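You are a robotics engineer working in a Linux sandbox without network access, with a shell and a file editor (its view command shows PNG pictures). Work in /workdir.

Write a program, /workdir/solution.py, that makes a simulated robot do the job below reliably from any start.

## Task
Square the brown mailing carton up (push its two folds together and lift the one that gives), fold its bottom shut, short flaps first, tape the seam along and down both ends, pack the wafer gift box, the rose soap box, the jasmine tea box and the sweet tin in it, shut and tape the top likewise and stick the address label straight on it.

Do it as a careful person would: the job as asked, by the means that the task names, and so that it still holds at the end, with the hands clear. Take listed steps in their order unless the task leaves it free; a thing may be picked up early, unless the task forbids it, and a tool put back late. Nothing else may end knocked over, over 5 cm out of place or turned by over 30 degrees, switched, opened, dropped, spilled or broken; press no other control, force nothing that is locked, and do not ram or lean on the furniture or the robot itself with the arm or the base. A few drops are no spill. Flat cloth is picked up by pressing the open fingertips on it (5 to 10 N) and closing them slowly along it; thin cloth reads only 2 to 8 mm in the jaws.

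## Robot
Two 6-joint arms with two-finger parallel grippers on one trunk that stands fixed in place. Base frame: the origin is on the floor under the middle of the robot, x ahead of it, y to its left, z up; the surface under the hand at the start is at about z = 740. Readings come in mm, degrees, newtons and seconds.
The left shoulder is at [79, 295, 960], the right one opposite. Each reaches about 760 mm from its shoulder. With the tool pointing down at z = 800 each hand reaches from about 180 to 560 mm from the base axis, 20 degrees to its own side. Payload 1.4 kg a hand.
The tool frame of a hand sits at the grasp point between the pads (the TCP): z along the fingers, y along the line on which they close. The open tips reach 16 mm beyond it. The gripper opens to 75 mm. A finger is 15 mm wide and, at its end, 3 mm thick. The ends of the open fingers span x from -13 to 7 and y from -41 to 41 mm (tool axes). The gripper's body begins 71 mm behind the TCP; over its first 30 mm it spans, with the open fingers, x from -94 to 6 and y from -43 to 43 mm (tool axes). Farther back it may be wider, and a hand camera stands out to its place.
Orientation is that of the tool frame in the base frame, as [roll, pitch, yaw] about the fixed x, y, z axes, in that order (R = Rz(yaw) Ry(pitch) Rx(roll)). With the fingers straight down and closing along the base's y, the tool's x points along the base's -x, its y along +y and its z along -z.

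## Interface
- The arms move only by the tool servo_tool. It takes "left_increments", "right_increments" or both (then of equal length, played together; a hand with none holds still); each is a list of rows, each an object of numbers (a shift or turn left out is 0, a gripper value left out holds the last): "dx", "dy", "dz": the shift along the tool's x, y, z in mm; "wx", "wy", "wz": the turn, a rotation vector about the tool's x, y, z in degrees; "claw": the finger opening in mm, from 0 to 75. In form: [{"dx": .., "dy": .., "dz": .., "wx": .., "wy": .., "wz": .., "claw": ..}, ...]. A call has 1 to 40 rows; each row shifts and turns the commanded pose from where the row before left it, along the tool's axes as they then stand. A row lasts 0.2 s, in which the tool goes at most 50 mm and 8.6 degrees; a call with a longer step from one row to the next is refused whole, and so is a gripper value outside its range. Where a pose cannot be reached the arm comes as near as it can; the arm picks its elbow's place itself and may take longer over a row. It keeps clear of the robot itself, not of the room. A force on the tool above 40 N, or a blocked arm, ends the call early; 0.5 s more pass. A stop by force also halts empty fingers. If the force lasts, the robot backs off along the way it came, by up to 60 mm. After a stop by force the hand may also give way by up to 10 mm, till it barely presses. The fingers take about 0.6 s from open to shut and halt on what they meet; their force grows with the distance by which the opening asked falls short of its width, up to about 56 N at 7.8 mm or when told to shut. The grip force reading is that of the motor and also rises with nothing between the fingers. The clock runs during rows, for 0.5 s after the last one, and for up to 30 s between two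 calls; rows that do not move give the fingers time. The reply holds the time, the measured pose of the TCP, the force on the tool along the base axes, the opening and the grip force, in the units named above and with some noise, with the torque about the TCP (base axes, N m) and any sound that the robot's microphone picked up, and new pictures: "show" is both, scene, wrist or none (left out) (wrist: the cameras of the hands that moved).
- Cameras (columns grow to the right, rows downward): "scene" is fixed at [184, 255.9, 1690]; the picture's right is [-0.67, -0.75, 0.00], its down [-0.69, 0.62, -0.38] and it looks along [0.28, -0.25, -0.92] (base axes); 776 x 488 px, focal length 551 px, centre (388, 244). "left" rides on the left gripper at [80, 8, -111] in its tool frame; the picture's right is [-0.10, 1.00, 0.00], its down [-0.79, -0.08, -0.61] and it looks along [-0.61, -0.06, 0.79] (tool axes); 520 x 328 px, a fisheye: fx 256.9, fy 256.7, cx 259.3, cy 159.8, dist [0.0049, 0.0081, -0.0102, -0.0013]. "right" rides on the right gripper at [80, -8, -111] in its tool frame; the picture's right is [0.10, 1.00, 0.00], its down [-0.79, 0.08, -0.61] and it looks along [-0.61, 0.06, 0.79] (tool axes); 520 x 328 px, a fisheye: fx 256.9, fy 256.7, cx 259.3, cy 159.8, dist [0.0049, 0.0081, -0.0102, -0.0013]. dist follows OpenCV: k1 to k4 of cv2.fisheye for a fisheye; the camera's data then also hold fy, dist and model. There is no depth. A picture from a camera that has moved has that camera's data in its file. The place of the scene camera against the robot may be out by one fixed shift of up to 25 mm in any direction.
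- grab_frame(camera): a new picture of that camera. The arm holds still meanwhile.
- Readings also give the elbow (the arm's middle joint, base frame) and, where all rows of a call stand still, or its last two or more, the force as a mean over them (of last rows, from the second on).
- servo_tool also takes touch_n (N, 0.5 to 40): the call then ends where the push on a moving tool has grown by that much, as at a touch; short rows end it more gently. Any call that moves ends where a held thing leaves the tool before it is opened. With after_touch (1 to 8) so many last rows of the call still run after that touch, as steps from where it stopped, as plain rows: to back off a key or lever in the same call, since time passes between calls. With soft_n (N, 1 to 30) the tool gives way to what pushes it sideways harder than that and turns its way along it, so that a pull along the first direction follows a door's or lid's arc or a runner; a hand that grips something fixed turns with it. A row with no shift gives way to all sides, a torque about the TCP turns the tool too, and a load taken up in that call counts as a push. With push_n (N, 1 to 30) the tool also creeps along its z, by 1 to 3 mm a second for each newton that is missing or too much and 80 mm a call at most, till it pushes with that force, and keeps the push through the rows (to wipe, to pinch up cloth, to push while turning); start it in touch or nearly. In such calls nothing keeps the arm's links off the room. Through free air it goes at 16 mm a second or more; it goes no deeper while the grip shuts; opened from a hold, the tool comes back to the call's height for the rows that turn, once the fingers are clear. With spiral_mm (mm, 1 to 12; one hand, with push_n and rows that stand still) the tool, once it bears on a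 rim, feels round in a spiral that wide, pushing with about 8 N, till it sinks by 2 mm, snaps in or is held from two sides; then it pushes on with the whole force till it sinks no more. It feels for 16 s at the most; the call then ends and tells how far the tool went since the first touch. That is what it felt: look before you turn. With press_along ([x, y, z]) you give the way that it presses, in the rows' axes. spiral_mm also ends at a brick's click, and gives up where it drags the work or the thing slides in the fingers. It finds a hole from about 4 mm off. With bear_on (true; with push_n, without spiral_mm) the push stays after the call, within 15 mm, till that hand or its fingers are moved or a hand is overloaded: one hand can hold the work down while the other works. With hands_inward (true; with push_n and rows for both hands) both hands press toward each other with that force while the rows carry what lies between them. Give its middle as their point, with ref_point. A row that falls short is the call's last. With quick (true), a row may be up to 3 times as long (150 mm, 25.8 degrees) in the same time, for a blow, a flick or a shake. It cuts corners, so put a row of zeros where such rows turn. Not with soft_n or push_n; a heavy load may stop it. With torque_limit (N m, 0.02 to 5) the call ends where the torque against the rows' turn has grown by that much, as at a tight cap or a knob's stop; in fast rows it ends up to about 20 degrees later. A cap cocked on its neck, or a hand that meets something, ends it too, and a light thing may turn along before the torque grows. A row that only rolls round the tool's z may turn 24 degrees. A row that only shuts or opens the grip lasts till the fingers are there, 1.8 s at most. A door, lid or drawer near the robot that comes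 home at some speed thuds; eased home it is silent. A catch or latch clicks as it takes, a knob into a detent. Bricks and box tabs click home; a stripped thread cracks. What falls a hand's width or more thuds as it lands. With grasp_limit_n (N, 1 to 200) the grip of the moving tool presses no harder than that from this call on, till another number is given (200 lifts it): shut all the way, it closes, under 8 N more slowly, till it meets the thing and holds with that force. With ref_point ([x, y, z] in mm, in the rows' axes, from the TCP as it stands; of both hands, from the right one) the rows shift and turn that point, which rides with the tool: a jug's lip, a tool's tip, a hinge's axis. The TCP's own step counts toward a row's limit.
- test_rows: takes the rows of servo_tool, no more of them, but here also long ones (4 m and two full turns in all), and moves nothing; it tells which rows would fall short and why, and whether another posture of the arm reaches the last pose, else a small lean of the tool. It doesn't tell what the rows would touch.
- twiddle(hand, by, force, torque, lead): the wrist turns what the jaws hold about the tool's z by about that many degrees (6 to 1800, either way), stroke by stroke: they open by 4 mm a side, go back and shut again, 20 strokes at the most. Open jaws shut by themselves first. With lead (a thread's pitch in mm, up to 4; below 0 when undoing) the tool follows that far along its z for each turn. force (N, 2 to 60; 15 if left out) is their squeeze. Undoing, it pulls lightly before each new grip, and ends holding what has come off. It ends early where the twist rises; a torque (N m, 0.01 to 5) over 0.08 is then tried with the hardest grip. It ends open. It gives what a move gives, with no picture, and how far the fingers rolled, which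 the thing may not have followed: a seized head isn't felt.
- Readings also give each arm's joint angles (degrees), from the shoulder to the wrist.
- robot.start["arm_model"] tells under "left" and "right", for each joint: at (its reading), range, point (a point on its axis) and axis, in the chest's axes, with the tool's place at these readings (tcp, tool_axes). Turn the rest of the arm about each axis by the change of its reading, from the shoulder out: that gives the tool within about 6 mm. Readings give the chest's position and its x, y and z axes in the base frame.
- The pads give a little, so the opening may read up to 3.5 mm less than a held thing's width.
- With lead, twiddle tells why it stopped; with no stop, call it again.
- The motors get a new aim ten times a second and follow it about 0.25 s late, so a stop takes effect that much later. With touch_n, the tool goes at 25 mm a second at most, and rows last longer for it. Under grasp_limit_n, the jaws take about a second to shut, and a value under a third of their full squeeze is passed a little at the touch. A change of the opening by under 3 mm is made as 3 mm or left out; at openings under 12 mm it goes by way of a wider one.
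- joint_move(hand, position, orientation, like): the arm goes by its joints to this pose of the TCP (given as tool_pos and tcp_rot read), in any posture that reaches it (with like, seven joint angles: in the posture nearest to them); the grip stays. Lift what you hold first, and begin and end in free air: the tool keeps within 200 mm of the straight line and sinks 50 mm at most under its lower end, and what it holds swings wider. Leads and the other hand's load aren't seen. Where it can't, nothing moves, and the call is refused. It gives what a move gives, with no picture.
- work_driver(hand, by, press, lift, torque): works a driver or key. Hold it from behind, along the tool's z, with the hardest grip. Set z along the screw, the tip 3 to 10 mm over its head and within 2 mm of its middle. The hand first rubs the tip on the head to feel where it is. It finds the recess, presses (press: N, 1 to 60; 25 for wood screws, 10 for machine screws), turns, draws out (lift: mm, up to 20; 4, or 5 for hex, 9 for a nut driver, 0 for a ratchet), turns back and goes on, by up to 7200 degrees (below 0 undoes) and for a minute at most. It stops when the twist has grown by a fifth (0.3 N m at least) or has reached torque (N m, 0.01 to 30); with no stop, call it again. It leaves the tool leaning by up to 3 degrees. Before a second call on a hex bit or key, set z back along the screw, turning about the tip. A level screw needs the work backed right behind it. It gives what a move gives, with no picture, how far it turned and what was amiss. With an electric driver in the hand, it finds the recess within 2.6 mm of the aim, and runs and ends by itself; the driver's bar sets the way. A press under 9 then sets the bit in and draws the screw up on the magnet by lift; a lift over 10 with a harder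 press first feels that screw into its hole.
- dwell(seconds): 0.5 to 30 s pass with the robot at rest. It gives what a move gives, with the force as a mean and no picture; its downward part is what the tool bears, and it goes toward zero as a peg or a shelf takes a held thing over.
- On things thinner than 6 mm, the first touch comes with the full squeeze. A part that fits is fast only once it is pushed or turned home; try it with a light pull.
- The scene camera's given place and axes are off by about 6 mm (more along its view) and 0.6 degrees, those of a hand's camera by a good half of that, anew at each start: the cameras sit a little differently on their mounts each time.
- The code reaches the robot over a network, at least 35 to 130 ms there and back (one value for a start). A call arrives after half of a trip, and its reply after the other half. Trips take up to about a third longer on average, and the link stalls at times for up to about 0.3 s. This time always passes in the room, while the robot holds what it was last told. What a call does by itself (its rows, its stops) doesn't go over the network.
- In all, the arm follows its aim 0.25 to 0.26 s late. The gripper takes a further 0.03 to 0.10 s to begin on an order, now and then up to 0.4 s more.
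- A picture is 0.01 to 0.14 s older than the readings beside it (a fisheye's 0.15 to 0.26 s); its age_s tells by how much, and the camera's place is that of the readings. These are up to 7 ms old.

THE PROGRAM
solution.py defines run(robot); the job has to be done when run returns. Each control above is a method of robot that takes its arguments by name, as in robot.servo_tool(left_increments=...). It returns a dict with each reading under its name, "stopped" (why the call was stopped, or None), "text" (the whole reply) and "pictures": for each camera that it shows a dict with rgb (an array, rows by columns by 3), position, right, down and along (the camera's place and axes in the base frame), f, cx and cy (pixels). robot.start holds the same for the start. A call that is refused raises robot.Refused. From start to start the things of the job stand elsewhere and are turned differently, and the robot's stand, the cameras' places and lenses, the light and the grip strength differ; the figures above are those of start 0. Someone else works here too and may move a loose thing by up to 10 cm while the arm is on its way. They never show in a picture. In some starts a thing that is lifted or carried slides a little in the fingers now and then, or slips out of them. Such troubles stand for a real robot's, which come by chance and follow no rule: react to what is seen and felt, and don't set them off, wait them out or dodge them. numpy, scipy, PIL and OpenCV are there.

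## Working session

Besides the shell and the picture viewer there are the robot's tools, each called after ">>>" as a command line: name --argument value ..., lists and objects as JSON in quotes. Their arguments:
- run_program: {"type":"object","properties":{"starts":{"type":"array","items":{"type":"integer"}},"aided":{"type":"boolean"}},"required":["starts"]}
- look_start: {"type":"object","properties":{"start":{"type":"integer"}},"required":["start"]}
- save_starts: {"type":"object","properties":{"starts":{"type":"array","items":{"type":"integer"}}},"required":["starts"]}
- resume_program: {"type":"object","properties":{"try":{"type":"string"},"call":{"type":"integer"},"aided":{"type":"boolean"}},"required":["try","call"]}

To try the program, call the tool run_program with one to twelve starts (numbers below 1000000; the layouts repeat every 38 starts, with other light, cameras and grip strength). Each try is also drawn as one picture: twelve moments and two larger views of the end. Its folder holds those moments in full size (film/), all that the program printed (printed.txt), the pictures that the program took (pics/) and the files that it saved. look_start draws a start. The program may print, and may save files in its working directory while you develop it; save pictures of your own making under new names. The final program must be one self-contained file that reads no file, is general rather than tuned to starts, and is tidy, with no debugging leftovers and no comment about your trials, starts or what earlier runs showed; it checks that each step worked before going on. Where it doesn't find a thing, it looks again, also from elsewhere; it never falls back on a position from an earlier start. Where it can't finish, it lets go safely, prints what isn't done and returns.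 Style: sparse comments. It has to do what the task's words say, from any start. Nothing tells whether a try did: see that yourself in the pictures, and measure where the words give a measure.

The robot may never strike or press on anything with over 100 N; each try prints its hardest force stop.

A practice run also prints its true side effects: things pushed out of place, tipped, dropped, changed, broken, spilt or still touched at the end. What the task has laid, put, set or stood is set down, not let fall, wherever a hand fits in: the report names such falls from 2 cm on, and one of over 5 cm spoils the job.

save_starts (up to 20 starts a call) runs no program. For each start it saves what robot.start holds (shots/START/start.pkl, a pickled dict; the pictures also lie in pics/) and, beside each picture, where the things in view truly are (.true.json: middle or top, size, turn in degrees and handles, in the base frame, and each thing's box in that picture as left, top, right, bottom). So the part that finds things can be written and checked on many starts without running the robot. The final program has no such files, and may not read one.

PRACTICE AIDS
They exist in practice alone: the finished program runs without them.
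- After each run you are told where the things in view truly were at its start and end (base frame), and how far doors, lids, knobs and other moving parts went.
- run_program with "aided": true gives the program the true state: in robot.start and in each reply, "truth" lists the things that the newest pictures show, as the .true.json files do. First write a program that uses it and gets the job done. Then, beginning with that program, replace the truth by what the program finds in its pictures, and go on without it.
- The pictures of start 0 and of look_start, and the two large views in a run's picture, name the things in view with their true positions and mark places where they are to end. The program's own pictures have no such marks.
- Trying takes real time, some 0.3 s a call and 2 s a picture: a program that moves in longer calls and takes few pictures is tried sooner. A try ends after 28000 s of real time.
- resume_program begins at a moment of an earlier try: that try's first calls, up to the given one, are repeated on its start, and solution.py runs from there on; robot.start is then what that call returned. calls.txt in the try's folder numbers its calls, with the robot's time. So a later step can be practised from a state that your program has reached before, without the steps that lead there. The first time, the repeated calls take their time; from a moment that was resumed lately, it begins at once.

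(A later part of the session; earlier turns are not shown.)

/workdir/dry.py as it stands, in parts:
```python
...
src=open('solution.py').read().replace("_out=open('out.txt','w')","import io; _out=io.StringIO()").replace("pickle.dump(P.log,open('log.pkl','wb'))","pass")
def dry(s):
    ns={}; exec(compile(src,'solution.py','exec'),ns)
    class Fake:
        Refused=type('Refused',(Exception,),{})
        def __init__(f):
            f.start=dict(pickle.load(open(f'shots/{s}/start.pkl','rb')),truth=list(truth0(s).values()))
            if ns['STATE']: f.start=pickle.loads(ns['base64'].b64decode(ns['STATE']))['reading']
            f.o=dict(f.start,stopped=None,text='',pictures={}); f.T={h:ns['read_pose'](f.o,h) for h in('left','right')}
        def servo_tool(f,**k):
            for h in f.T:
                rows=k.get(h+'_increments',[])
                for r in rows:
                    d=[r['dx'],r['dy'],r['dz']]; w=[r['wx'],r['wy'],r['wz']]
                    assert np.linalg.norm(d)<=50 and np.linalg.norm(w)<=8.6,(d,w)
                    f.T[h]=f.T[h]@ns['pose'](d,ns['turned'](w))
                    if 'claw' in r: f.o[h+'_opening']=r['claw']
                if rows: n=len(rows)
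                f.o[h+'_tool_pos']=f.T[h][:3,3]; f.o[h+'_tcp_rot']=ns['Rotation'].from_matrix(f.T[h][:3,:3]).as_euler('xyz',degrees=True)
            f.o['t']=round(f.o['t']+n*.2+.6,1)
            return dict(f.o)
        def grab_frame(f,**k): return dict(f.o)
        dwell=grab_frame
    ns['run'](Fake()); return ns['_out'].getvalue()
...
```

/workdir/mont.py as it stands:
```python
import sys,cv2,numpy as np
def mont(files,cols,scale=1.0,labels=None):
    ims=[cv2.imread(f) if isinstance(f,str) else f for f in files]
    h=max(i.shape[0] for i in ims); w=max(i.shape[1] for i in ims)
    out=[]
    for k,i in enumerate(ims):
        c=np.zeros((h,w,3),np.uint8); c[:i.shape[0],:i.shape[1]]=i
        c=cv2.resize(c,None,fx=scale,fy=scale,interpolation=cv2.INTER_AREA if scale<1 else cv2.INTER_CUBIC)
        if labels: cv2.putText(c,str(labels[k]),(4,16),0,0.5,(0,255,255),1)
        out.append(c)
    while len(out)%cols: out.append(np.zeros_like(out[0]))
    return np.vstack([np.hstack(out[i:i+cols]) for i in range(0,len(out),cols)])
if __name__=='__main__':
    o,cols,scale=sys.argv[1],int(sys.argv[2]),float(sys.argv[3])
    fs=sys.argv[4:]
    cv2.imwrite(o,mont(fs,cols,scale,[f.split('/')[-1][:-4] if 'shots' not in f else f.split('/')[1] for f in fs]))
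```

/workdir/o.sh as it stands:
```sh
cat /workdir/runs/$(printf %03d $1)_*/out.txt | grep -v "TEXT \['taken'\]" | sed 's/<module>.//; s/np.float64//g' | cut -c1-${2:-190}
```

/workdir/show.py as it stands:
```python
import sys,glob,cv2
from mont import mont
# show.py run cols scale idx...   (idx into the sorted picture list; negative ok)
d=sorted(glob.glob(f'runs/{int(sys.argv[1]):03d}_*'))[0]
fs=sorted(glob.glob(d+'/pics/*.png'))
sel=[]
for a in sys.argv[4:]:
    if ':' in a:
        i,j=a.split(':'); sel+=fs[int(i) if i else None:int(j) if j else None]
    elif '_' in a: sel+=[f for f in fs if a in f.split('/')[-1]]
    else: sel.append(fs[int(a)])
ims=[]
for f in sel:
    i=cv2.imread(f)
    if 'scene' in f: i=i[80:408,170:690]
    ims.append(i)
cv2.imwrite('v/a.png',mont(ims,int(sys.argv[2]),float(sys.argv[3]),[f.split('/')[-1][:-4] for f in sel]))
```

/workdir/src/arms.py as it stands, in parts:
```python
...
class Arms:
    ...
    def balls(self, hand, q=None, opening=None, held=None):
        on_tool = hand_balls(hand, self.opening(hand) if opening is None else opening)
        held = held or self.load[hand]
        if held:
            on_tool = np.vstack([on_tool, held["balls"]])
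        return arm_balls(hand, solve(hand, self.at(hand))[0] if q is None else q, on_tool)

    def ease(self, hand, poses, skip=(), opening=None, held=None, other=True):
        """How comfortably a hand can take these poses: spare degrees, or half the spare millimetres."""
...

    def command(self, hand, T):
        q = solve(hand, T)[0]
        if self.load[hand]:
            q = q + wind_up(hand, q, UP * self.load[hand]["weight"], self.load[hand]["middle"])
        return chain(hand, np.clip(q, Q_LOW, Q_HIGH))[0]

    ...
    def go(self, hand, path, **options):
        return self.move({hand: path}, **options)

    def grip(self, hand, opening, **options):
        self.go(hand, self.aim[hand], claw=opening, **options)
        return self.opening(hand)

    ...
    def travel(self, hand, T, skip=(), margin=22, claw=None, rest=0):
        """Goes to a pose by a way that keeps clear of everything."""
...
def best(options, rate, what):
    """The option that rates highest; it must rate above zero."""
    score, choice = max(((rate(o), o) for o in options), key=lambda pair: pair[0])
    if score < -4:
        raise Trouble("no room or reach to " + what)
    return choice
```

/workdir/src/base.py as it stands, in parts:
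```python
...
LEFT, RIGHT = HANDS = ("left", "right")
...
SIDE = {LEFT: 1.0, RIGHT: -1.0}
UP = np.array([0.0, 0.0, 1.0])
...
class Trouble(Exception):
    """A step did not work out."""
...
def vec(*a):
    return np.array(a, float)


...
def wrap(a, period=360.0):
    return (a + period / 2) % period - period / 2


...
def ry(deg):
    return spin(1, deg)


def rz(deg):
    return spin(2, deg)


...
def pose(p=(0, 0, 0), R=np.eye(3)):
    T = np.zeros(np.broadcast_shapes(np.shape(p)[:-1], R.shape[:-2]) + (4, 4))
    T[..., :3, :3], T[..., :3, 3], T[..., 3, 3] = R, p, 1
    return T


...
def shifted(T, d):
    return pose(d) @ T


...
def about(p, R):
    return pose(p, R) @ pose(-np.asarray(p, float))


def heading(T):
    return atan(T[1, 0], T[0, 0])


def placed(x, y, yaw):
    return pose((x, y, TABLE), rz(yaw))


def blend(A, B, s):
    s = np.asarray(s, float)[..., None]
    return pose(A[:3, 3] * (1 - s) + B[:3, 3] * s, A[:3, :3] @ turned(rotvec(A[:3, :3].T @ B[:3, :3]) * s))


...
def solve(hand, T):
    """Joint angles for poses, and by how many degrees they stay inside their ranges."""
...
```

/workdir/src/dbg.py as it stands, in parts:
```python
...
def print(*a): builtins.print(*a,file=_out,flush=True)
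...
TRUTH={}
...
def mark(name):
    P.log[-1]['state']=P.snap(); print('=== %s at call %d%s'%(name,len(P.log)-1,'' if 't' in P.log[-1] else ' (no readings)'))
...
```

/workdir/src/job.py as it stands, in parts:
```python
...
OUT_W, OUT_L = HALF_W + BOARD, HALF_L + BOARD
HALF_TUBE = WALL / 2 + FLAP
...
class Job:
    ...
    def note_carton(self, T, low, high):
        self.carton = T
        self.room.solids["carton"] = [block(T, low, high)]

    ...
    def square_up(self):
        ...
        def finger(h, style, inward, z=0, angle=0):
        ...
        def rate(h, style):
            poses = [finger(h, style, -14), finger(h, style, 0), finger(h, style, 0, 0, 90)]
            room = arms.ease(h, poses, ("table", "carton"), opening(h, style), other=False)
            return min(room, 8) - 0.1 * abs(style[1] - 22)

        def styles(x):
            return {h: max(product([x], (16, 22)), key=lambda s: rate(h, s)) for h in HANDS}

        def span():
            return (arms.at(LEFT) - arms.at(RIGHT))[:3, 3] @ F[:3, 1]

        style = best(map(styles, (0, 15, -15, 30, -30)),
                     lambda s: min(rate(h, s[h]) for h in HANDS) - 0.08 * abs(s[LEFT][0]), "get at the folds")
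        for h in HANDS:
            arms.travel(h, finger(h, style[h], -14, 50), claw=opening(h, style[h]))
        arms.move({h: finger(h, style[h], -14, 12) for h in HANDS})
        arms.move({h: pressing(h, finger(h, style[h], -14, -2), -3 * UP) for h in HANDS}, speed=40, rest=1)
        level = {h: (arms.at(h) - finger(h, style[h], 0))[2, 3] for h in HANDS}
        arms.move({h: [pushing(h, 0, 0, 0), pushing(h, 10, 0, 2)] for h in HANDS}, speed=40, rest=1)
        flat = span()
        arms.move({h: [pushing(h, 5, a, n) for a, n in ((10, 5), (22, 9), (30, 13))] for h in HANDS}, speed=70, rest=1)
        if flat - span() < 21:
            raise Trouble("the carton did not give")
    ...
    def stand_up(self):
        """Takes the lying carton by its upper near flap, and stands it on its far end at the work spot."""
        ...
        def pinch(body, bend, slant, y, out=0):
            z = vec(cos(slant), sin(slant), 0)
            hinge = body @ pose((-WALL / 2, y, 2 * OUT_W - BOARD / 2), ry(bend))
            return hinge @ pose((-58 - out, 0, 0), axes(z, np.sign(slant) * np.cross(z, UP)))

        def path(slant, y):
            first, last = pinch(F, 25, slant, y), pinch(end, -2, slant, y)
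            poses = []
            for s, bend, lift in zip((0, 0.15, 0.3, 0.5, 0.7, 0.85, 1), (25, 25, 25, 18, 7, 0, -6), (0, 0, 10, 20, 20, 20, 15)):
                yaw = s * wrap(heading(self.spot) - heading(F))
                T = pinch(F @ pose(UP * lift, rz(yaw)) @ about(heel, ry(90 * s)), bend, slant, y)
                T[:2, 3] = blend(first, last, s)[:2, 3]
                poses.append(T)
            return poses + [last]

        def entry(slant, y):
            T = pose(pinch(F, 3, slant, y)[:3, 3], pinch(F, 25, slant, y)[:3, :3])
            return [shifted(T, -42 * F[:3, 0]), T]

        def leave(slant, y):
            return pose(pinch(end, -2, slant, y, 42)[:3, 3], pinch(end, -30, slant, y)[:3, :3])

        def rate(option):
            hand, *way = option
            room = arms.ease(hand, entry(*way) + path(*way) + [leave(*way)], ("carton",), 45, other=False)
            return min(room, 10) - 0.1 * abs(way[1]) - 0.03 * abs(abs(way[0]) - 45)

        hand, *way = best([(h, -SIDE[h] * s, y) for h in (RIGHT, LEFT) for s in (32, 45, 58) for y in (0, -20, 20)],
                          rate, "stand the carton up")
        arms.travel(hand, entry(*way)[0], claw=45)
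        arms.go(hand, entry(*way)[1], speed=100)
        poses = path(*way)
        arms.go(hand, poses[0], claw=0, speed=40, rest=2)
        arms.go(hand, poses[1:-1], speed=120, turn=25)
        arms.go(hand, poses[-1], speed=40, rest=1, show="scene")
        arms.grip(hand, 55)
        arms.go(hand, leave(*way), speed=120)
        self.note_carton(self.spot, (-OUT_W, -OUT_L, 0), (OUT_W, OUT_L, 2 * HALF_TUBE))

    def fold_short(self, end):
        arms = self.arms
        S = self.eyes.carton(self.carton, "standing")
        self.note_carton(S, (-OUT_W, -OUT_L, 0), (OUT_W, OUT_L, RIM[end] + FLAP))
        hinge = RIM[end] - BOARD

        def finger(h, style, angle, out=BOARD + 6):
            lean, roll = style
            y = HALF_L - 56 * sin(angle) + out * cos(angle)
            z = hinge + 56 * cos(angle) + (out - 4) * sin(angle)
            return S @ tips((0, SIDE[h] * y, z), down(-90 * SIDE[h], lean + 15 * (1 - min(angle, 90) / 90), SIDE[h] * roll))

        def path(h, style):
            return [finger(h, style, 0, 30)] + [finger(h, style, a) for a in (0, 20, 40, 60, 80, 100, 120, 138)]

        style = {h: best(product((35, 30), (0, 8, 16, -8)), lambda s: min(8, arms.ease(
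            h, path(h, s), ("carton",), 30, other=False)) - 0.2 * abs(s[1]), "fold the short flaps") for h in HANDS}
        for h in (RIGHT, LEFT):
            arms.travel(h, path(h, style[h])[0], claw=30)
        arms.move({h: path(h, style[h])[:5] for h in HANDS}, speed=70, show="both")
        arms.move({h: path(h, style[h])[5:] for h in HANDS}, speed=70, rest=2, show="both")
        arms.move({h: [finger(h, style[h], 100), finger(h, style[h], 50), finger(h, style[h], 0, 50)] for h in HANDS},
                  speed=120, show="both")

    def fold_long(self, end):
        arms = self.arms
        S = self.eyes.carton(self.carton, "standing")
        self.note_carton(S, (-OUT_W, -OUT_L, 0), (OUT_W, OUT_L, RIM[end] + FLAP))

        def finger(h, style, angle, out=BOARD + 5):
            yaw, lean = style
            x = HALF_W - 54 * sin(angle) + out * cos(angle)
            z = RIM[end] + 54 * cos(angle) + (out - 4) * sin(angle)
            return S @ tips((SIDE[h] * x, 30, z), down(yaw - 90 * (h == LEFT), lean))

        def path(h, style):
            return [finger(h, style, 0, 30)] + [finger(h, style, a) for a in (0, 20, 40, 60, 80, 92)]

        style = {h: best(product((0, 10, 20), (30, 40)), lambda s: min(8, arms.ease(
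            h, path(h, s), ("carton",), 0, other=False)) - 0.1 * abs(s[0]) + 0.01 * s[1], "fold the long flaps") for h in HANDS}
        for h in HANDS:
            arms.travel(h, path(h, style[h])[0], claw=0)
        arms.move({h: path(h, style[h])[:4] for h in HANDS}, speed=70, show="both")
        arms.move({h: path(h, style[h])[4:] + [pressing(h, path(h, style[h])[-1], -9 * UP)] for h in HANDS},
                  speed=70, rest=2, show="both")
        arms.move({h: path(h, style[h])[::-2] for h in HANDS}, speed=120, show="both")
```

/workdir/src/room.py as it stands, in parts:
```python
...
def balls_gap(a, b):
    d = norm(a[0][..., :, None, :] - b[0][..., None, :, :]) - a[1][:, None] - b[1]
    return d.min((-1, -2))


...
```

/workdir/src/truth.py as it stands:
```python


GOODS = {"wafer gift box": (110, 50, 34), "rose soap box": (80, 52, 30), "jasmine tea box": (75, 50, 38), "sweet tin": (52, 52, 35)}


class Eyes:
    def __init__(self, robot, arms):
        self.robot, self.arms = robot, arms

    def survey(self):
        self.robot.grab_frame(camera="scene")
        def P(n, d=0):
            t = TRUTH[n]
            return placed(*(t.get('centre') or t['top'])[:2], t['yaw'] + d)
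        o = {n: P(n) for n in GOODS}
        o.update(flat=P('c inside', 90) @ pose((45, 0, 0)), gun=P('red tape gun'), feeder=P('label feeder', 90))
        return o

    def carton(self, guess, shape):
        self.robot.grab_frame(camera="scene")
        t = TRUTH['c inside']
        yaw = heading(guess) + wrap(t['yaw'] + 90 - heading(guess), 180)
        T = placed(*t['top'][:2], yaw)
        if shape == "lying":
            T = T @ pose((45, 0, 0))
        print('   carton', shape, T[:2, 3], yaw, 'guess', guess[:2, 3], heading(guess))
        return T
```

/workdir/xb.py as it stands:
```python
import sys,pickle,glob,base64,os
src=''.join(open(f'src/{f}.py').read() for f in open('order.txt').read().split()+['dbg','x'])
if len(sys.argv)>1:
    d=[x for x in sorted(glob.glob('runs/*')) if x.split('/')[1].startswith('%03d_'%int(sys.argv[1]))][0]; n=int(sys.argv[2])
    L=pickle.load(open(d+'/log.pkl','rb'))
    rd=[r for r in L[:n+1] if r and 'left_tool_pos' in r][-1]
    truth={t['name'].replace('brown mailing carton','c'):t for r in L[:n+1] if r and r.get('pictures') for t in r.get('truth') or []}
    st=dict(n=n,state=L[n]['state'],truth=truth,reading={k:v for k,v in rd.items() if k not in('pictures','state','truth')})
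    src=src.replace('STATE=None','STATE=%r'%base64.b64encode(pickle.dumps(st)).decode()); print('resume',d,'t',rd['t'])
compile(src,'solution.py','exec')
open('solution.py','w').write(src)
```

```bash
cd /workdir && ./o.sh 27 | sed 's/red tape.*//' | tail -n +16
```

```text
#9 square_up l t 16.8 [465 102 758] e [  8  61 -13] F [ 1.5 11.3  0.1] op 6.7
#9 square_up r t 16.8 [ 438 -246  834] e [  0 -53 -11] F [ -1.3 -12.2   3.3] op 22.4
#10 square_up l t 19.3 [460  42 759] e [ 3 13 -7] F [-2.8  2.3 -0.5] op 7.6
#10 square_up r t 19.3 [ 443 -195  900] e [ 1 -8 -1] F [ 2.1 -1.6  1.3] op 23.2
    T bbf=0 btf=0 bw=88 ftf=0 lbf=0 ltf=0 lw=91 rbf=0 rtf=0 c [424 -70 746] -92.0 2; c inside [379 -70 822] -92.0 ;
#11 square_up r t 20.6 [ 443 -181  902] e [ 0 -5 -3] F [ 0.4 -3.1 -0.8] op 44.2
#12 square_up r t 22.0 [ 446 -160  887] e [ 8  7 23] F [-1.1 -0.5  5.8] op 44.5
    T btf=0 bw=70 fbf=0 ftf=0 lbf=0 ltf=1 lw=109 rbf=0 rtf=0 rw=109 c inside [380 -72 823] -92.0 ;
#13 square_up l t 23.7 [462  81 807] e [-1 -1 -2] F [ 2.8 -0.1 -1.3] op 7.6
#14 park/travel l t 26.6 [290 430 957] e [ 0  0 -3] F [3.1 1.  0.4] op 7.6
    T bbf=0 btf=0 bw=72 fbf=0 ftf=0 ltf=1 lw=107 rbf=0 rtf=0 rw=107 c inside [379 -70 818] -92.0 ;
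#16 square_up r t 33.2 [451 -75 862] e [ 6 -2 28] F [-1.7 -3.1  8.6] op 44.2
    T bbf=0 btf=0 bw=45 fbf=0 ftf=0 lw=135 rbf=0 rtf=0 rw=135 c [424 -50 742] -93.0 0; c inside [379 -48 818] -93.0 ;
#17 square_up r t 36.2 [ 442 -184  938] e [-1 -1 -4] F [ 2.   1.  -1.2] op 44.2
    T bbf=0 btf=0 bw=90 fbf=0 ftf=0 lw=89 rbf=0 rtf=0 rw=89 c [424 -50 742] -93.0 0; c inside [379 -48 818] -93.0 ;
=== squared at call 17
#18 park/travel r t 38.3 [ 292 -430  960] e [2 0 0] F [ 2.3 -0.7  1. ] op 44.2
    T bbf=0 bw=90 lbf=0 lw=89 rbf=0 rtf=0 rw=89 c [424 -50 742] -93.0 0; c inside [379 -48 818] -93.0 ; 
   carton lying [423.9 -50.4] -3.0 guess [423. -73.] -4.0
   best stand the carton up 3.1 ('left', -45.0, 0) (18, 0.0s)
      ease left 3: spare 20 at 0 [-71  15 154 -60  70  65]; robot 6 at [ 0 18]; other 999
#20 stand_up/travel l t 44.7 [280 -55 929] e [  6 -12  30] F [-0.2 -0.9  6. ] op 44.5
#21 stand_up l t 46.0 [317 -59 932] e [  2 -14  33] F [-2.1  0.4  4.9] op 44.5
#22 stand_up l t 47.6 [320 -47 922] e [-1 -2  2] F [-0.8  0.3 -2. ] op 0.0
#23 stand_up l t 51.3 [491 -44 992] e [0 0 3] F [-4.9  3.3 -2.2] op 0.0
#24 stand_up l t 52.6 [491 -45 978] e [0 0 3] F [-0.1 -0.9  0.2] op 0.0
    T bbf=1 btf=0 bw=90 ftf=0 lbf=0 ltf=1 lw=89 rtf=0 rw=89 c [441 -49 742] -95.0 0; c inside [397 -46 818] -95.0 ;
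#25 stand_up/grip l t 53.8 [490 -45 977] e [0 0 2] F [-2.6  1.2 -0.8] op 54.9
#26 stand_up l t 55.3 [ 489  -45 1013] e [ 0  0 -4] F [ 0.6 -0.2 -0.4] op 54.9
=== stood at call 26
    T bbf=1 btf=0 bw=90 lbf=0 ltf=1 lw=89 rbf=0 rtf=0 rw=89 c inside [397 -46 818] -95.0 ; 
   carton standing [397. -46.] -5.0 guess [420. -70.] 20.0
   best fold the short flaps 8.0 (35, 0) (8, 0.0s)
      ease left 27: spare 27 at 0 [-15  18  89  59 138  73]; robot 71 at [ 8 33]; other 999
   best fold the short flaps 8.0 (35, 0) (8, 0.0s)
      ease right 25: spare 25 at 0 [  1   7 102  62  40 -80]; robot 76 at [ 8 33]; other 999
#28 fold_short/travel r t 59.1 [ 383 -196  978] e [-1 -2  0] F [ 1.7 -1.4  1.5] op 30.2
#29 fold_short/travel l t 62.0 [412 101 980] e [ 2 -1  2] F [ 1.7 -0.2  0.2] op 30.0
#30 fold_short l t 64.5 [402  29 956] e [-1  2 -1] F [-2.8  0.7 -1.9] op 30.0
#30 fold_short r t 64.5 [ 390 -120  958] e [-1 -1  0] F [-2.3 -0.6 -0.9] op 30.2
    T bbf=1 btf=0 bw=90 fbf=1 lbf=0 ltf=1 lw=89 rbf=0 rtf=0 rw=89 c [441 -49 742] -95.0 0;
#31 fold_short l t 67.2 [405  14 919] e [  1 -11  31] F [-0.4  1.9 12.7] op 29.7
#31 fold_short r t 67.2 [ 394 -107  912] e [ 3  9 25] F [-1.4 -2.4 13.7] op 30.2
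    T bbf=1 btf=0 bw=91 fbf=1 lbf=0 ltf=1 lw=88 rbf=0 rtf=0 rw=88 c [442 -49 742] -95.0 0;
#32 fold_short l t 69.8 [411 121 975] e [-1 -1 -3] F [2.9 0.  0.7] op 30.0
#32 fold_short r t 69.8 [ 383 -213  977] e [ 0  1 -1] F [-0.9  1.1 -0.5] op 30.2
    T bbf=1 btf=0 bw=91 lbf=0 ltf=1 lw=88 rbf=0 rtf=0 rw=88 c [442 -49 742] -95.0 0;
=== short at call 32
    T bbf=1 btf=0 bw=91 lbf=0 ltf=1 lw=88 rbf=0 rtf=0 rw=88 c [442 -49 742] -95.0 0;
   carton standing [397. -46.] -5.0 guess [397. -46.] -5.0
   best fold the long flaps 6.4 (20, 40) (6, 0.0s)
      ease left 14: spare 14 at 0 [-29  43  48  57 117  37]; robot 61 at [ 0 33]; other 999
   best fold the long flaps 8.4 (0, 40) (6, 0.0s)
      ease right 30: spare 31 at 0 [ 63   9  97  56 126  62]; robot 60 at [ 0 28]; other 999
#34 fold_long/travel l t 71.9 [501 -13 984] e [0 1 2] F [-6.   2.7 -2.6] op 0.0
#35 fold_long/travel r t 76.0 [284  -5 984] e [1 1 3] F [ 0.  -1.9 -0.4] op 0.0
#36 fold_long l t 78.0 [444  -8 969] e [ 1  1 -4] F [ 2.4 -0.6  0.3] op 0.0
#36 fold_long r t 78.0 [340 -12 974] e [-1 -1  2] F [-0.7  2.3  0.2] op 0.0
    T bbf=1 btf=0 bw=91 fbf=1 lbf=0 ltf=1 lw=88 rbf=0 rtf=0 rw=88 c [442 -49 742] -95.0 0;
#37 fold_long l t 79.1 [435  -7 960] e [ 42 -26  72] F [ 1.1 -0.6  0.4] op 0.0
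#37 fold_long r t 79.1 [355 -12 962] e [12 17 66] F [0.2 1.5 0.3] op 0.0
  TEXT ['left hand out of reach, approached as far as the arm can: row 2 (row 2: the arm would meet the other arm; short by 6.0 mm and 0.0 degrees)']
    T bbf=1 btf=0 bw=91 fbf=1 lbf=0 ltf=1 lw=88 rbf=0 rtf=0 rw=88 c [442 -49 742] -95.0 0;
Traceback (most recent call last):
  File "solution.py", line 768, in run
    try: main(j)
         ~~~~^^^
  File "solution.py", line 793, in main
    j.stand_up(); mark('stood'); j.fold_short('bottom'); mark('short'); j.fold_long('bottom')
                                                                        ~~~~~~~~~~~^^^^^^^^^^
  File "solution.py", line 715, in fold_long
    arms.move({h: path(h, style[h])[4:] + [pressing(h, path(h, style[h])[-1], -9 * UP)] for h in HANDS},
    ~~~~~~~~~^^^^^^^^^^^^^^^^^^^^^^^^^^^^^^^^^^^^^^^^^^^^^^^^^^^^^^^^^^^^^^^^^^^^^^^^^^^^^^^^^^^^^^^^^^^
  File "solution.py", line 410, in move
    if not self.send({h: t[first:first + 41] for h, t in track.items()}, claw, options):
           ~~~~~~~~~^^^^^^^^^^^^^^^^^^^^^^^^^^^^^^^^^^^^^^^^^^^^^^^^^^^^^^^^^^^^^^^^^^^
  File "solution.py", line 431, in send
    raise Trouble(reply["stopped"] or "a pose was out of reach")
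<run_path>.Trouble: a pose was out of reach

=== end at call 37
```

```bash
cd /workdir
python3 - <<'E'
s=open('src/job.py').read()
a=s.index("        def path(slant, y):"); b=s.index("        def leave(slant")
s=s[:a]+'''        def path(slant, y):
            first, last = pinch(F, 45, slant, y), pinch(end, -2, slant, y)
            poses = []
            for s, bend, lift in zip((0, 0.15, 0.3, 0.5, 0.7, 0.85, 1), (45, 33, 25, 18, 7, 0, -4), (5, 5, 10, 20, 20, 20, 15)):
                yaw = s * wrap(heading(self.spot) - heading(F))
                T = pinch(F @ pose(UP * lift, rz(yaw)) @ about(heel, ry(90 * s)), bend, slant, y)
                T[:2, 3] = blend(first, last, s)[:2, 3]
                poses.append(T)
            return poses + [last]

        def entry(slant, y):
            T = pinch(F, 45, slant, y)
            return [shifted(T, F[:3, :3] @ vec(x, 0, z)) for x, z in ((-40, 20), (-40, -35), (5, -35))]

'''+s[b:]
s=s.replace('''("carton",), 45, other=False)
            return min(room, 10)''','''("carton",), 60, other=False)
            return min(room, 10)''')
s=s.replace('''claw=45)
        arms.go(hand, entry(*way)[1], speed=100)
        poses = path(*way)
        arms.go(hand, poses[0], claw=0, speed=40, rest=2)
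''','''claw=60)
        poses = path(*way)
        arms.go(hand, entry(*way)[1:] + poses[:1], speed=70, show="both")
        if not 0.8 < arms.grip(hand, 0, show="both") < 9:
            raise Trouble("the flap is not in the fingers")
''')
a=s.index("        style = {h: best(product((0, 10, 20), (30, 40))"); b=s.index("        for h in HANDS:\n            arms.travel(h, path(h, style[h])[0], claw=0)")
s=s[:a]+'''        def rate(style):
            return min(8, arms.ease_both({h: path(h, style[h]) for h in HANDS}, ("carton",), 0)) - 0.1 * style[LEFT][0]

        style = best([{LEFT: (yaw, lean), RIGHT: (0, 60)} for yaw in (0, 10, 20) for lean in (50, 40)], rate, "fold the long flaps")
'''+s[b:]
s=s.replace("return [finger(h, style, 0, 30)] + [finger(h, style, a) for a in (0, 20, 40, 60, 80, 92)]","return [finger(h, style, 0, 42)] + [finger(h, style, a) for a in (0, 20, 40, 60, 80, 92)]")
open('src/job.py','w').write(s)
s=open('src/arms.py').read()
s=s.replace('''    def command(self''','''    def ease_both(self, paths, skip=(), opening=None):
        between = balls_gap(*(self.balls(h, solve(h, paths[h])[0], opening) for h in HANDS)).min()
        return min((between - 10) / 2, *(self.ease(h, paths[h], skip, opening, other=False) for h in HANDS))

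    def command(self''')
open('src/arms.py','w').write(s)
E
cat > src/x.py <<'E'
def main(j):
    j.stand_up(); mark('stood'); j.fold_short('bottom'); mark('short'); j.fold_long('bottom')
E
python3 xb.py 27 17 && python3 dry.py 35 | tail -25
```

```text
resume runs/027_start35 t 36.2
   carton lying [423.9 -50.4] -3.0 guess [423. -73.] -4.0
   best stand the carton up 10.0 ('left', -45.0, 0) (18, 0.0s)
      ease left 21: spare 30 at 1 [-62   4 144 -28  86  52]; robot 42 at [ 1 16]; other 999
Traceback (most recent call last):
  File "solution.py", line 775, in run
    try: main(j)
         ~~~~^^^
  File "solution.py", line 798, in main
    j.stand_up(); mark('stood'); j.fold_short('bottom'); mark('short'); j.fold_long('bottom')
    ~~~~~~~~~~^^
  File "solution.py", line 670, in stand_up
    raise Trouble("the flap is not in the fingers")
Trouble: the flap is not in the fingers

=== end at call 22

['#22 stand_up/grip l t 46.0 [332 -46 940] e [ 0  0 -2] F [1.8 0.2 0.5] op 0.0']
```

```bash
cd /workdir && sed -i "s|^def dry(s):|src=src.replace('raise Trouble(\"the ','print(\"DRY the ')\ndef dry(s):|" dry.py && python3 dry.py 35 | tail -14
```

```text
=== stood at call 26
   carton standing [379. -48.] -3.0 guess [420. -70.] 20.0
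   best fold the short flaps 8.0 (35, 0) (8, 0.0s)
      ease left 33: spare 33 at 0 [-16  12  97  53 138  68]; robot 73 at [ 8 33]; other 999
   best fold the short flaps 8.0 (35, 0) (8, 0.0s)
      ease right 22: spare 22 at 0 [  0   6 104  64  40 -83]; robot 77 at [ 8 33]; other 999
=== short at call 32
   carton standing [379. -48.] -3.0000000000000004 guess [379. -48.] -3.0000000000000004
   best fold the long flaps 2.1 {'left': (0, 50), 'right': (0, 60)} (6, 0.0s)
      ease left 12: spare 12 at 0 [-25  46  46  62 135  57]; robot 58 at [ 0 33]; other 999
      ease right 2: spare 28 at 0 [ 77   3 112  47 148  70]; robot 4 at [ 6 24]; other 999
=== end at call 38

['#38 dry/fold_long r t 79.8 [248 -12 975] e [-1 -1 -3] F [ 2.   1.  -1.2] op 0.0']
```

>>> resume_program --try "027_start35" --call 17 --aided true

```text
start 35: the program ran to its end; ended at 82 s after 21 calls; force stops 0; side effects: none; picture: runs/028_start35/film.png
truly, at the start (base frame, mm): wafer gift box middle [528.0, 251.0, 757.0], turned 78.0 degrees; brown mailing carton inside top [383.0, 0.0, 818.0], turned -94.0 degrees; rose soap box middle [658.0, -63.0, 755.0], turned 145.0 degrees; jasmine tea box middle [656.0, 37.0, 759.0], turned -59.0 degrees; sweet tin middle [623.0, -199.0, 757.0], turned 97.0 degrees; address label middle [377.0, 256.0, 815.0], turned -94.0 degrees; brown mailing carton back bottom flap middle [328.0, -146.0, 751.0], turned to 0.0 degrees (shut 90.0, open 0.0); brown mailing carton back wall middle [416.0, -153.0, 751.0], turned to 178.0 degrees (shut 90.0, open 0.0); brown mailing carton front bottom flap middle [339.0, 3.0, 742.0], turned to 0.0 degrees (shut 90.0, open 0.0); brown mailing carton left bottom flap middle [345.0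, 33.0, 748.0], turned to 0.0 degrees (shut 90.0, open 0.0); brown mailing carton left wall middle [430.0, 27.0, 748.0], turned to 2.0 degrees (shut 90.0, open 0.0); label feeder middle [403.0, 254.0, 777.0], turned -94.0 degrees; brown mailing carton back top flap middle [505.0, -160.0, 751.0], turned to 0.0 degrees (shut 90.0, open 0.0); brown mailing carton front top flap middle [516.0, -10.0, 742.0], turned to 0.0 degrees (shut 90.0, open 0.0); brown mailing carton left top flap middle [515.0, 20.0, 748.0], turned to 0.0 degrees (shut 90.0, open 0.0); red tape gun middle [411.0, -414.0, 769.0], turned 6.0 degrees
truly, at the end (base frame, mm): brown mailing carton middle [493.0, 7.0, 866.0], turned -26.0 degrees; wafer gift box middle [528.0, 251.0, 757.0], turned 78.0 degrees; brown mailing carton inside top [527.0, 76.0, 911.0], turned -26.0 degrees; rose soap box middle [661.0, -64.0, 755.0], turned 144.0 degrees; jasmine tea box middle [669.0, 87.0, 759.0], turned -41.0 degrees; sweet tin middle [623.0, -199.0, 757.0], turned 97.0 degrees; address label middle [377.0, 256.0, 815.0], turned -94.0 degrees; brown mailing carton left bottom flap middle [470.0, 83.0, 951.0], turned to 1.4 degrees (shut 90.0, open 0.0); brown mailing carton front bottom flap middle [493.0, 6.0, 955.0], turned to -1.1 degrees (shut 90.0, open 0.0); brown mailing carton left wall middle [469.0, 84.0, 866.0], turned to 47.5 degrees (shut 90.0, open 0.0); brown mailing carton back bottom flap middle [636.0, 67.0, 955.0], turned to -3.2 degrees (shut 90.0, open 0.0); brown mailing carton left top flap middle [469.0, 85.0, 782.0], turned to -1.2 degrees (shut 90.0, open 0.0); brown mailing carton back wall middle [635.0, 65.0, 866.0], turned to 132.5 degrees (shut 90.0, open 0.0); label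 feeder middle [403.0, 254.0, 777.0], turned -94.0 degrees; brown mailing carton front top flap middle [494.0, 7.0, 778.0], turned to 0.6 degrees (shut 90.0, open 0.0); brown mailing carton right bottom flap middle [659.0, -12.0, 951.0], turned to 1.0 degrees (shut 90.0, open 0.0)
truly, parts that move: brown mailing carton back bottom flap turns from 90 (shut) to 0 (open) degrees: 0 at the start, -18 to 0.2 on the way, -3.2 at the end; brown mailing carton back wall turns from 90 (shut) to 0 (open) degrees: 178 at the start, 45 to 178 on the way, 132.5 at the end; brown mailing carton front bottom flap turns from 90 (shut) to 0 (open) degrees: 0 at the start, -1.1 to 0.6 on the way, -1.1 at the end; brown mailing carton left bottom flap turns from 90 (shut) to 0 (open) degrees: 0 at the start, 0 to 2.3 on the way, 1.4 at the end; brown mailing carton left wall turns from 90 (shut) to 0 (open) degrees: 2 at the start, 2 to 135 on the way, 47.5 at the end; brown mailing carton back top flap turns from 90 (shut) to 0 (open) degrees: 0 at the start, 0 to 0.8 on the way, 0.8 at the end; brown mailing carton front top flap turns from 90 (shut) to 0 (open) degrees: 0 at the start, 0 to 1.5 on the way, 0.6 at the end; brown mailing carton left top flap turns from 90 (shut) to 0 (open) degrees: 0 at the start, -1.6 to 1.6 on the way, -1.2 at the end
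```

```bash
cd /workdir && ./o.sh 28 | sed 's/red tape.*//'
```

```text
    T bbf=0 btf=0 bw=90 fbf=0 ftf=0 lw=89 rbf=0 rtf=0 rw=89 c [424 -50 742] -93.0 0; c inside [379 -48 818] -93.0 ;
#18 park/travel r t 38.3 [ 292 -429  961] e [2 1 1] F [ 1.2 -0.9  0.3] op 44.2
    T bbf=0 bw=90 lbf=0 lw=89 rbf=0 rtf=0 rw=89 c [424 -50 742] -93.0 0; c inside [379 -48 818] -93.0 ; 
   carton lying [423.9 -50.4] -3.0 guess [423. -73.] -4.0
   best stand the carton up 10.0 ('left', -45.0, 0) (18, 0.0s)
      ease left 21: spare 30 at 1 [-62   4 144 -28  86  52]; robot 42 at [ 1 16]; other 999
#20 stand_up/travel l t 42.9 [292 -43 959] e [0 1 2] F [ 0.3  1.8 -1.2] op 60.2
#21 stand_up l t 45.7 [332 -43 935] e [ 0  3 -6] F [ 1.6 -1.  -2.6] op 60.2
    T bbf=0 btf=0 bw=92 fbf=0 lbf=0 ltf=1 lw=87 rbf=0 rw=87 c [439 -50 742] -94.0 0; c inside [395 -47 820] -94.0 ;
#22 stand_up/grip l t 47.0 [341 -50 954] e [ 8 -4 12] F [ 0.3 -0.2 -0.1] op 5.9
    T bbf=-18 btf=0 bw=96 fbf=0 lbf=0 lw=83 rbf=0 rw=83 c [458 -50 747] -94.0 4; c inside [419 -46 826] -94.0 ; 
#23 stand_up l t 50.5 [ 520  -50 1054] e [30 -6 64] F [-0.1  0.7  5.5] op 2.5
#24 stand_up l t 51.8 [ 525  -56 1049] e [ 35 -12  74] F [ 3.3 -0.8  8.4] op 2.5
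    T bbf=-3 btf=0 bw=124 fbf=0 lbf=0 lw=56 rbf=0 rw=56 c [429 -37 866] -70.0 73; c inside [483 -10 931] -70.0 ; 
#25 stand_up/grip l t 53.0 [503 -48 990] e [12 -4 15] F [ 1.3 -0.6  4.3] op 54.6
#26 stand_up l t 54.5 [ 490  -44 1014] e [ 1  1 -3] F [ 2.3 -2.6  0.5] op 54.6
=== stood at call 26
    T bbf=-2 btf=0 bw=112 fbf=0 lbf=0 ltf=-1 lw=67 rbf=0 rw=67 c [415 -43 857] -73.0 68; c inside [467 -27 927] -73.0 ;
   carton standing [467. -27.] 17.0 guess [420. -70.] 20.0
   best fold the short flaps 8.0 (35, 0) (8, 0.0s)
      ease left 35: spare 46 at 5 [-29  26  84  40 114  37]; robot 71 at [ 7 33]; other 999
   best fold the short flaps 4.8 (35, 16) (8, 0.0s)
      ease right 18: spare 18 at 0 [  3  33  68  69  38 -91]; robot 68 at [ 0 33]; other 999
#28 fold_short/travel r t 58.7 [ 506 -174  978] e [ 0 -5  0] F [ 0.7  0.  -0.1] op 30.2
#29 fold_short/travel l t 61.3 [424 116 982] e [1 1 4] F [ 0.9 -0.7  1.6] op 29.7
#30 fold_short l t 63.8 [443  50 955] e [-3  7 -2] F [-2.   1.9  0.5] op 29.7
#30 fold_short r t 63.8 [ 493 -104  963] e [ 9 -6  6] F [ 2.5 -1.4  1.3] op 30.2
    T bbf=-2 bw=143 fbf=0 ftf=1 lbf=2 ltf=-1 lw=36 rbf=1 rtf=0 rw=36 c [434 -24 872] -34.0 83; c inside [470  37 926] -34.0 ;
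#31 fold_short l t 66.5 [447  36 897] e [ 1 -5  9] F [ 1.2 -0.2  1.6] op 29.7
#31 fold_short r t 66.5 [489 -92 902] e [ 6  4 15] F [-1.3 -0.9  3.2] op 30.2
    T bbf=-3 bw=169 fbf=0 ftf=1 lbf=0 ltf=-1 lw=11 rbf=1 rw=11 c [445 -13 871] -13.0 78; c inside [455  52 931] -13.0 ;
#32 fold_short l t 69.0 [418 133 976] e [ 0 -1 -2] F [ 2.  -1.1  0.9] op 29.7
#32 fold_short r t 69.0 [ 513 -190  977] e [ 1 -1 -1] F [-3.3  1.7 -0.4] op 30.2
    T bbf=-3 bw=128 fbf=0 lbf=0 ltf=-1 lw=51 rbf=1 rw=51 c [457 -28 866] -20.0 90; c inside [484  44 911] -20.0 ;
=== short at call 32
    T bbf=-3 bw=128 fbf=0 lbf=0 ltf=-1 lw=51 rbf=1 rw=51 c [457 -28 866] -20.0 90; c inside [484  44 911] -20.0 ;
   carton standing [484.  44.] 70.0 guess [467. -27.] 17.000000000000004
   best fold the long flaps 4.0 {'left': (0, 50), 'right': (0, 60)} (6, 0.0s)
      ease left 39: spare 56 at 6 [-32   9 117   2  80  -7]; robot 78 at [ 6 33]; other 999
      ease right 37: spare 46 at 0 [ 20   3 118  10  48 -30]; robot 75 at [ 6 33]; other 999
#34 fold_long/travel l t 71.6 [483 170 982] e [0 1 3] F [ 2.4 -0.2  1.5] op 0.0
#35 fold_long/travel r t 73.0 [413 -70 975] e [ 2 -1 -2] F [-0.1 -0.5 -0.4] op 0.0
#36 fold_long l t 75.3 [460 106 973] e [1 3 2] F [ 0.2 -0.3  1.2] op 0.0
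#36 fold_long r t 75.3 [432  -7 966] e [-2 -4 -1] F [-2.1 -0.3 -0.1] op 0.0
    T bbf=-3 bw=128 fbf=0 ftf=1 lbf=1 ltf=-1 lw=51 rbf=1 rw=51 c [453   1 866] -28.0 90; c inside [489  69 911] -28.0 ;
#37 fold_long l t 78.6 [423  94 892] e [14 -7 18] F [0.  0.3 3.6] op 0.0
#37 fold_long r t 78.6 [411  -8 866] e [ 0 -1  2] F [-1.3 -0.9  0.4] op 0.0
    T bbf=-3 btf=0 bw=137 fbf=-1 ftf=0 lbf=1 ltf=-1 lw=42 rw=42 c [488   3 866] -23.0 90;
#38 fold_long l t 81.5 [482 168 976] e [-1 -1 -3] F [ 0.3 -0.8  1.1] op 0.0
#38 fold_long r t 81.5 [412 -68 977] e [1 1 0] F [ 2.5  0.9 -1.2] op 0.0
    T bbf=-3 bw=132 fbf=-1 ftf=0 lbf=1 ltf=-1 lw=47 rbf=1 c [493   7 866] -26.0 90; c inside [527  76 911] -26.0 ;
=== end at call 38
```

```bash
cd /workdir && ls runs/028*/pics runs/028*/film | head -50; python3 show.py 28 3 0.8 1:7
```

```text
runs/028_start35/film:
00_0s.png
01_14s.png
02_27s.png
03_33s.png
04_38s.png
05_47s.png
06_55s.png
07_64s.png
08_69s.png
09_69s.png
10_79s.png
11_82s.png

runs/028_start35/pics:
023_scene.json
023_scene.png
025_scene.json
025_scene.png
027_left.json
027_left.png
027_scene.json
027_scene.png
028_left.json
028_left.png
028_scene.json
028_scene.png
030_scene.json
030_scene.png
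033_scene.json
033_scene.png
037_left.json
037_left.png
037_right.json
037_right.png
037_scene.json
037_scene.png
038_left.json
038_left.png
038_right.json
038_right.png
038_scene.json
038_scene.png
039_left.json
039_left.png
039_right.json
039_right.png
039_scene.json
039_scene.png
040_scene.json
```

View /workdir/v/a.png

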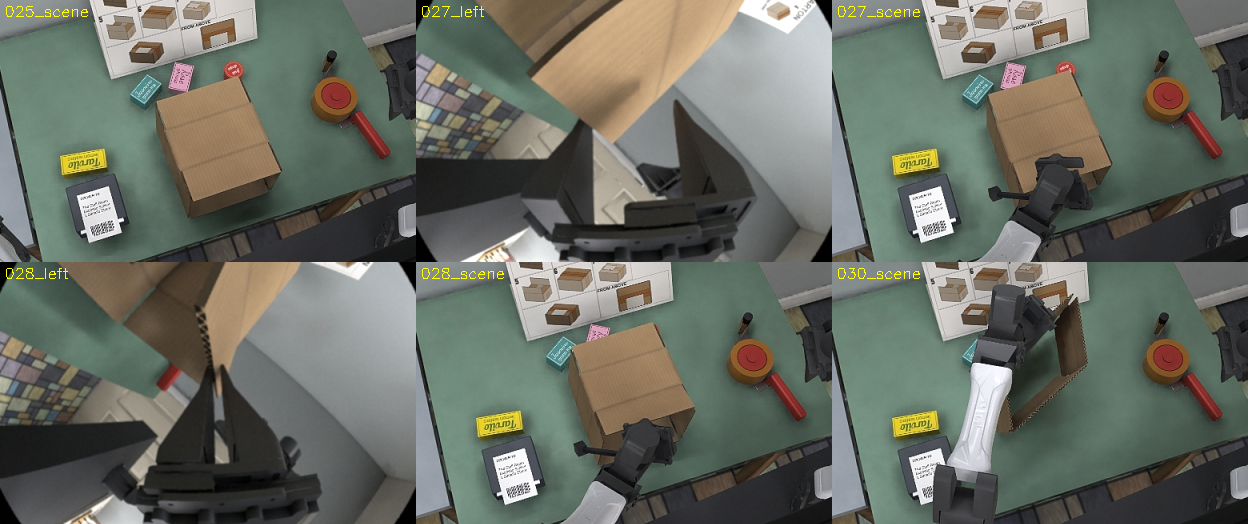

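```bash
cd /workdir && python3 - <<'E'
s=open('src/job.py').read()
a=s.index("        def path(slant, y):"); b=s.index("    def fold_short")
s=s[:a]+'''        def path(steep, slant, y):
            first, last = pinch(F, steep, slant, y), pinch(end, -2, slant, y)
            poses = []
            for s, bend, lift in zip((0, 0.15, 0.3, 0.5, 0.7, 0.85, 1), (steep, 25, 22, 16, 7, 0, -4), (15, 5, 10, 20, 20, 20, 15)):
                yaw = s * wrap(heading(self.spot) - heading(F))
                T = pinch(F @ pose(UP * lift, rz(yaw)) @ about(heel, ry(90 * s)), bend, slant, y)
                T[:2, 3] = blend(first, last, s)[:2, 3]
                poses.append(T)
            return poses + [last]

        def entry(steep, slant, y):
            T = pose(pinch(F, 0, slant, y)[:3, 3], pinch(F, steep, slant, y)[:3, :3])
            return [shifted(T, F[:3, :3] @ vec(x, 0, z)) for x, z in ((-40, 65), (-40, 8), (0, 0))]

        def leave(steep, slant, y):
            return pose(pinch(end, -2, slant, y, 42)[:3, 3], pinch(end, -30, slant, y)[:3, :3])

        def rate(option):
            hand, steep, slant, y = option
            poses = entry(*option[1:]) + path(*option[1:]) + [leave(*option[1:])]
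            room = arms.ease(hand, poses, ("carton",), 60, other=False)
            return min(room, 10) - 0.1 * abs(y) - 0.03 * abs(abs(slant) - 45) - 0.1 * (steep - 25)

        hand, *way = best([(h, steep, -SIDE[h] * slant, y) for h, steep, slant, y in product(
            (RIGHT, LEFT), (25, 35, 45), (32, 45, 58), (0, -20, 20))], rate, "stand the carton up")
        arms.travel(hand, entry(*way)[0], claw=60)
        poses = path(*way)
        arms.go(hand, entry(*way)[1:], speed=70, show="both")
        if not 0.8 < arms.grip(hand, 0, show="both") < 9:
            raise Trouble("the flap is not in the fingers")
        arms.go(hand, poses[:-1], speed=120, turn=25)
        arms.go(hand, poses[-1], speed=40, rest=1, show="scene")
        arms.grip(hand, 55)
        arms.go(hand, leave(*way), speed=120)
        self.note_carton(self.spot, (-OUT_W, -OUT_L, 0), (OUT_W, OUT_L, 2 * HALF_TUBE))

'''+s[b:]
open('src/job.py','w').write(s)
s=open('src/truth.py').read()
a=s.index("        t = TRUTH['c inside']\n        yaw"); b=s.index("        print('   carton'")
s=s[:a]+'''        T = true_carton(guess, shape)
'''+s[b:]+'''

def true_carton(guess, shape):
    last = max(t.get('call', 0) for t in TRUTH.values())
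    P = {n: t for n, t in TRUTH.items() if t.get('call', 0) == last and 'pivot' in t and 'flap' in n}
    print('   ', {n: (t['pivot'], t['axis']) for n, t in P.items()})
    t = TRUTH['c inside']
    yaw = heading(guess) + wrap(t['yaw'] + 90 - heading(guess), 180)
    T = placed(*t['top'][:2], yaw)
    if shape == "lying":
        T = T @ pose((45, 0, 0))
    return T
'''
open('src/truth.py','w').write(s)
E
cat > src/x.py <<'E'
def main(j):
    j.stand_up(); mark('stood')
    if abs(TRUTH['c back wall']['now']-90)>10: return
    j.fold_short('bottom'); mark('short'); j.fold_long('bottom')
E
python3 xb.py 27 17 && python3 dry.py 35 | head -5
```

```text
resume runs/027_start35 t 36.2
    {'c back bottom flap': ([373.0, -49.0, 895.0], [-0.05, -1.0, 0.0]), 'c front bottom flap': ([373.0, -48.0, 742.0], [0.05, 1.0, 0.0]), 'c back top flap': ([474.0, -55.0, 895.0], [0.05, 1.0, 0.0]), 'c front top flap': ([474.0, -53.0, 742.0], [-0.05, -1.0, 0.0]), 'c right top flap': ([465.0, -160.0, 818.0], [0.0, -0.01, 1.0]), 'c right bottom flap': ([372.0, -155.0, 818.0], [0.0, 0.01, -1.0])}
Traceback (most recent call last):
  File "solution.py", line 784, in run
    try: main(j)
         ~~~~^^^
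```

>>> resume_program --try "027_start35" --call 17 --aided true

```text
start 35: the program ran to its end; ended at 39 s after 2 calls; force stops 0; side effects: none; picture: runs/029_start35/film.png
truly, at the start (base frame, mm): wafer gift box middle [528.0, 251.0, 757.0], turned 78.0 degrees; brown mailing carton inside top [383.0, 0.0, 818.0], turned -94.0 degrees; rose soap box middle [658.0, -63.0, 755.0], turned 145.0 degrees; jasmine tea box middle [656.0, 37.0, 759.0], turned -59.0 degrees; sweet tin middle [623.0, -199.0, 757.0], turned 97.0 degrees; address label middle [377.0, 256.0, 815.0], turned -94.0 degrees; brown mailing carton back bottom flap middle [328.0, -146.0, 751.0], turned to 0.0 degrees (shut 90.0, open 0.0); brown mailing carton back wall middle [416.0, -153.0, 751.0], turned to 178.0 degrees (shut 90.0, open 0.0); brown mailing carton front bottom flap middle [339.0, 3.0, 742.0], turned to 0.0 degrees (shut 90.0, open 0.0); brown mailing carton left bottom flap middle [345.0, 33.0, 748.0], turned to 0.0 degrees (shut 90.0, open 0.0); brown mailing carton left wall middle [430.0, 27.0, 748.0], turned to 2.0 degrees (shut 90.0, open 0.0); label feeder middle [403.0, 254.0, 777.0], turned -94.0 degrees; brown mailing carton back top flap middle [505.0, -160.0, 751.0], turned to 0.0 degrees (shut 90.0, open 0.0); brown mailing carton front top flap middle [516.0, -10.0, 742.0], turned to 0.0 degrees (shut 90.0, open 0.0); brown mailing carton left top flap middle [515.0, 20.0, 748.0], turned to 0.0 degrees (shut 90.0, open 0.0); red tape gun middle [411.0, -414.0, 769.0], turned 6.0 degrees
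truly, at the end (base frame, mm): brown mailing carton middle [424.0, -50.0, 742.0], turned -93.0 degrees; wafer gift box middle [528.0, 251.0, 757.0], turned 78.0 degrees; rose soap box middle [658.0, -63.0, 755.0], turned 145.0 degrees; jasmine tea box middle [656.0, 37.0, 759.0], turned -59.0 degrees; sweet tin middle [623.0, -199.0, 757.0], turned 97.0 degrees; address label middle [377.0, 256.0, 815.0], turned -94.0 degrees; red tape gun middle [411.0, -414.0, 769.0], turned 6.0 degrees; label feeder middle [403.0, 254.0, 777.0], turned -94.0 degrees; brown mailing carton right bottom flap middle [333.0, -154.0, 818.0], turned to -0.0 degrees (shut 90.0, open 0.0); brown mailing carton right wall middle [418.0, -158.0, 819.0], turned to 89.2 degrees (shut 90.0, open 0.0); brown mailing carton right top flap middle [503.0, -162.0, 818.0], turned to -0.0 degrees (shut 90.0, open 0.0); brown mailing carton back bottom flap middle [335.0, -48.0, 895.0], turned to 0.0 degrees (shut 90.0, open 0.0); brown mailing carton left bottom flap middle [345.0, 60.0, 819.0], turned to 0.0 degrees (shut 90.0, open 0.0); brown mailing carton back wall middle [424.0, -52.0, 895.0], turned to 90.8 degrees (shut 90.0, open 0.0); brown mailing carton left wall middle [429.0, 55.0, 819.0], turned to 89.2 degrees (shut 90.0, open 0.0); brown mailing carton back top flap middle [512.0, -57.0, 895.0], turned to 0.0 degrees (shut 90.0, open 0.0)
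truly, parts that move: brown mailing carton back bottom flap turns from 90 (shut) to 0 (open) degrees: 0 at the start, 0 to 0 on the way, 0 at the end; brown mailing carton back wall turns from 90 (shut) to 0 (open) degrees: 178 at the start, 90.7 to 178 on the way, 90.8 at the end; brown mailing carton front bottom flap turns from 90 (shut) to 0 (open) degrees: 0 at the start, 0 to 0.3 on the way, 0.3 at the end; brown mailing carton left bottom flap turns from 90 (shut) to 0 (open) degrees: 0 at the start, 0 to 0 on the way, 0 at the end; brown mailing carton left wall turns from 90 (shut) to 0 (open) degrees: 2 at the start, 2 to 89.3 on the way, 89.2 at the end; brown mailing carton back top flap turns from 90 (shut) to 0 (open) degrees: 0 at the start, 0 to 0 on the way, 0 at the end; brown mailing carton front top flap turns from 90 (shut) to 0 (open) degrees: 0 at the start, 0 to 0 on the way, 0 at the end; brown mailing carton left top flap turns from 90 (shut) to 0 (open) degrees: 0 at the start, 0 to 0 on the way, 0 at the end
```

```bash
cd /workdir && ./o.sh 29 400 | sed 's/red tape.*//'
```

```text
    T bbf=0 btf=0 bw=90 fbf=0 lw=89 rbf=0 rtf=0 rw=89 c [424 -50 742] -93.0 0; c inside [379 -48 818] -93.0 ;
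#18 park/travel r t 38.3 [ 292 -430  961] e [2 0 1] F [ 2.5 -0.6  0.8] op 44.2
    T bbf=0 bw=90 lbf=0 lw=89 rbf=0 rtf=0 rw=89 c [424 -50 742] -93.0 0; c inside [379 -48 818] -93.0 ; 
    {'c back bottom flap': ([373.0, -50.0, 895.0], [-0.05, -1.0, 0.0]), 'c left bottom flap': ([383.0, 58.0, 819.0], [0.0, -0.01, 1.0]), 'c right top flap': ([465.0, -160.0, 818.0], [0.0, -0.01, 1.0]), 'c right bottom flap': ([371.0, -155.0, 818.0], [0.0, 0.01, -1.0])}
Traceback (most recent call last):
  File "solution.py", line 784, in run
    try: main(j)
         ~~~~^^^
  File "solution.py", line 807, in main
    j.stand_up(); mark('stood')
    ~~~~~~~~~~^^
  File "solution.py", line 640, in stand_up
    F = self.eyes.carton(self.carton, "lying")
  File "solution.py", line 503, in carton
    print('   carton', shape, T[:2, 3], yaw, 'guess', guess[:2, 3], heading(guess))
                                        ^^^
NameError: name 'yaw' is not defined

=== end at call 19 (no readings)
```

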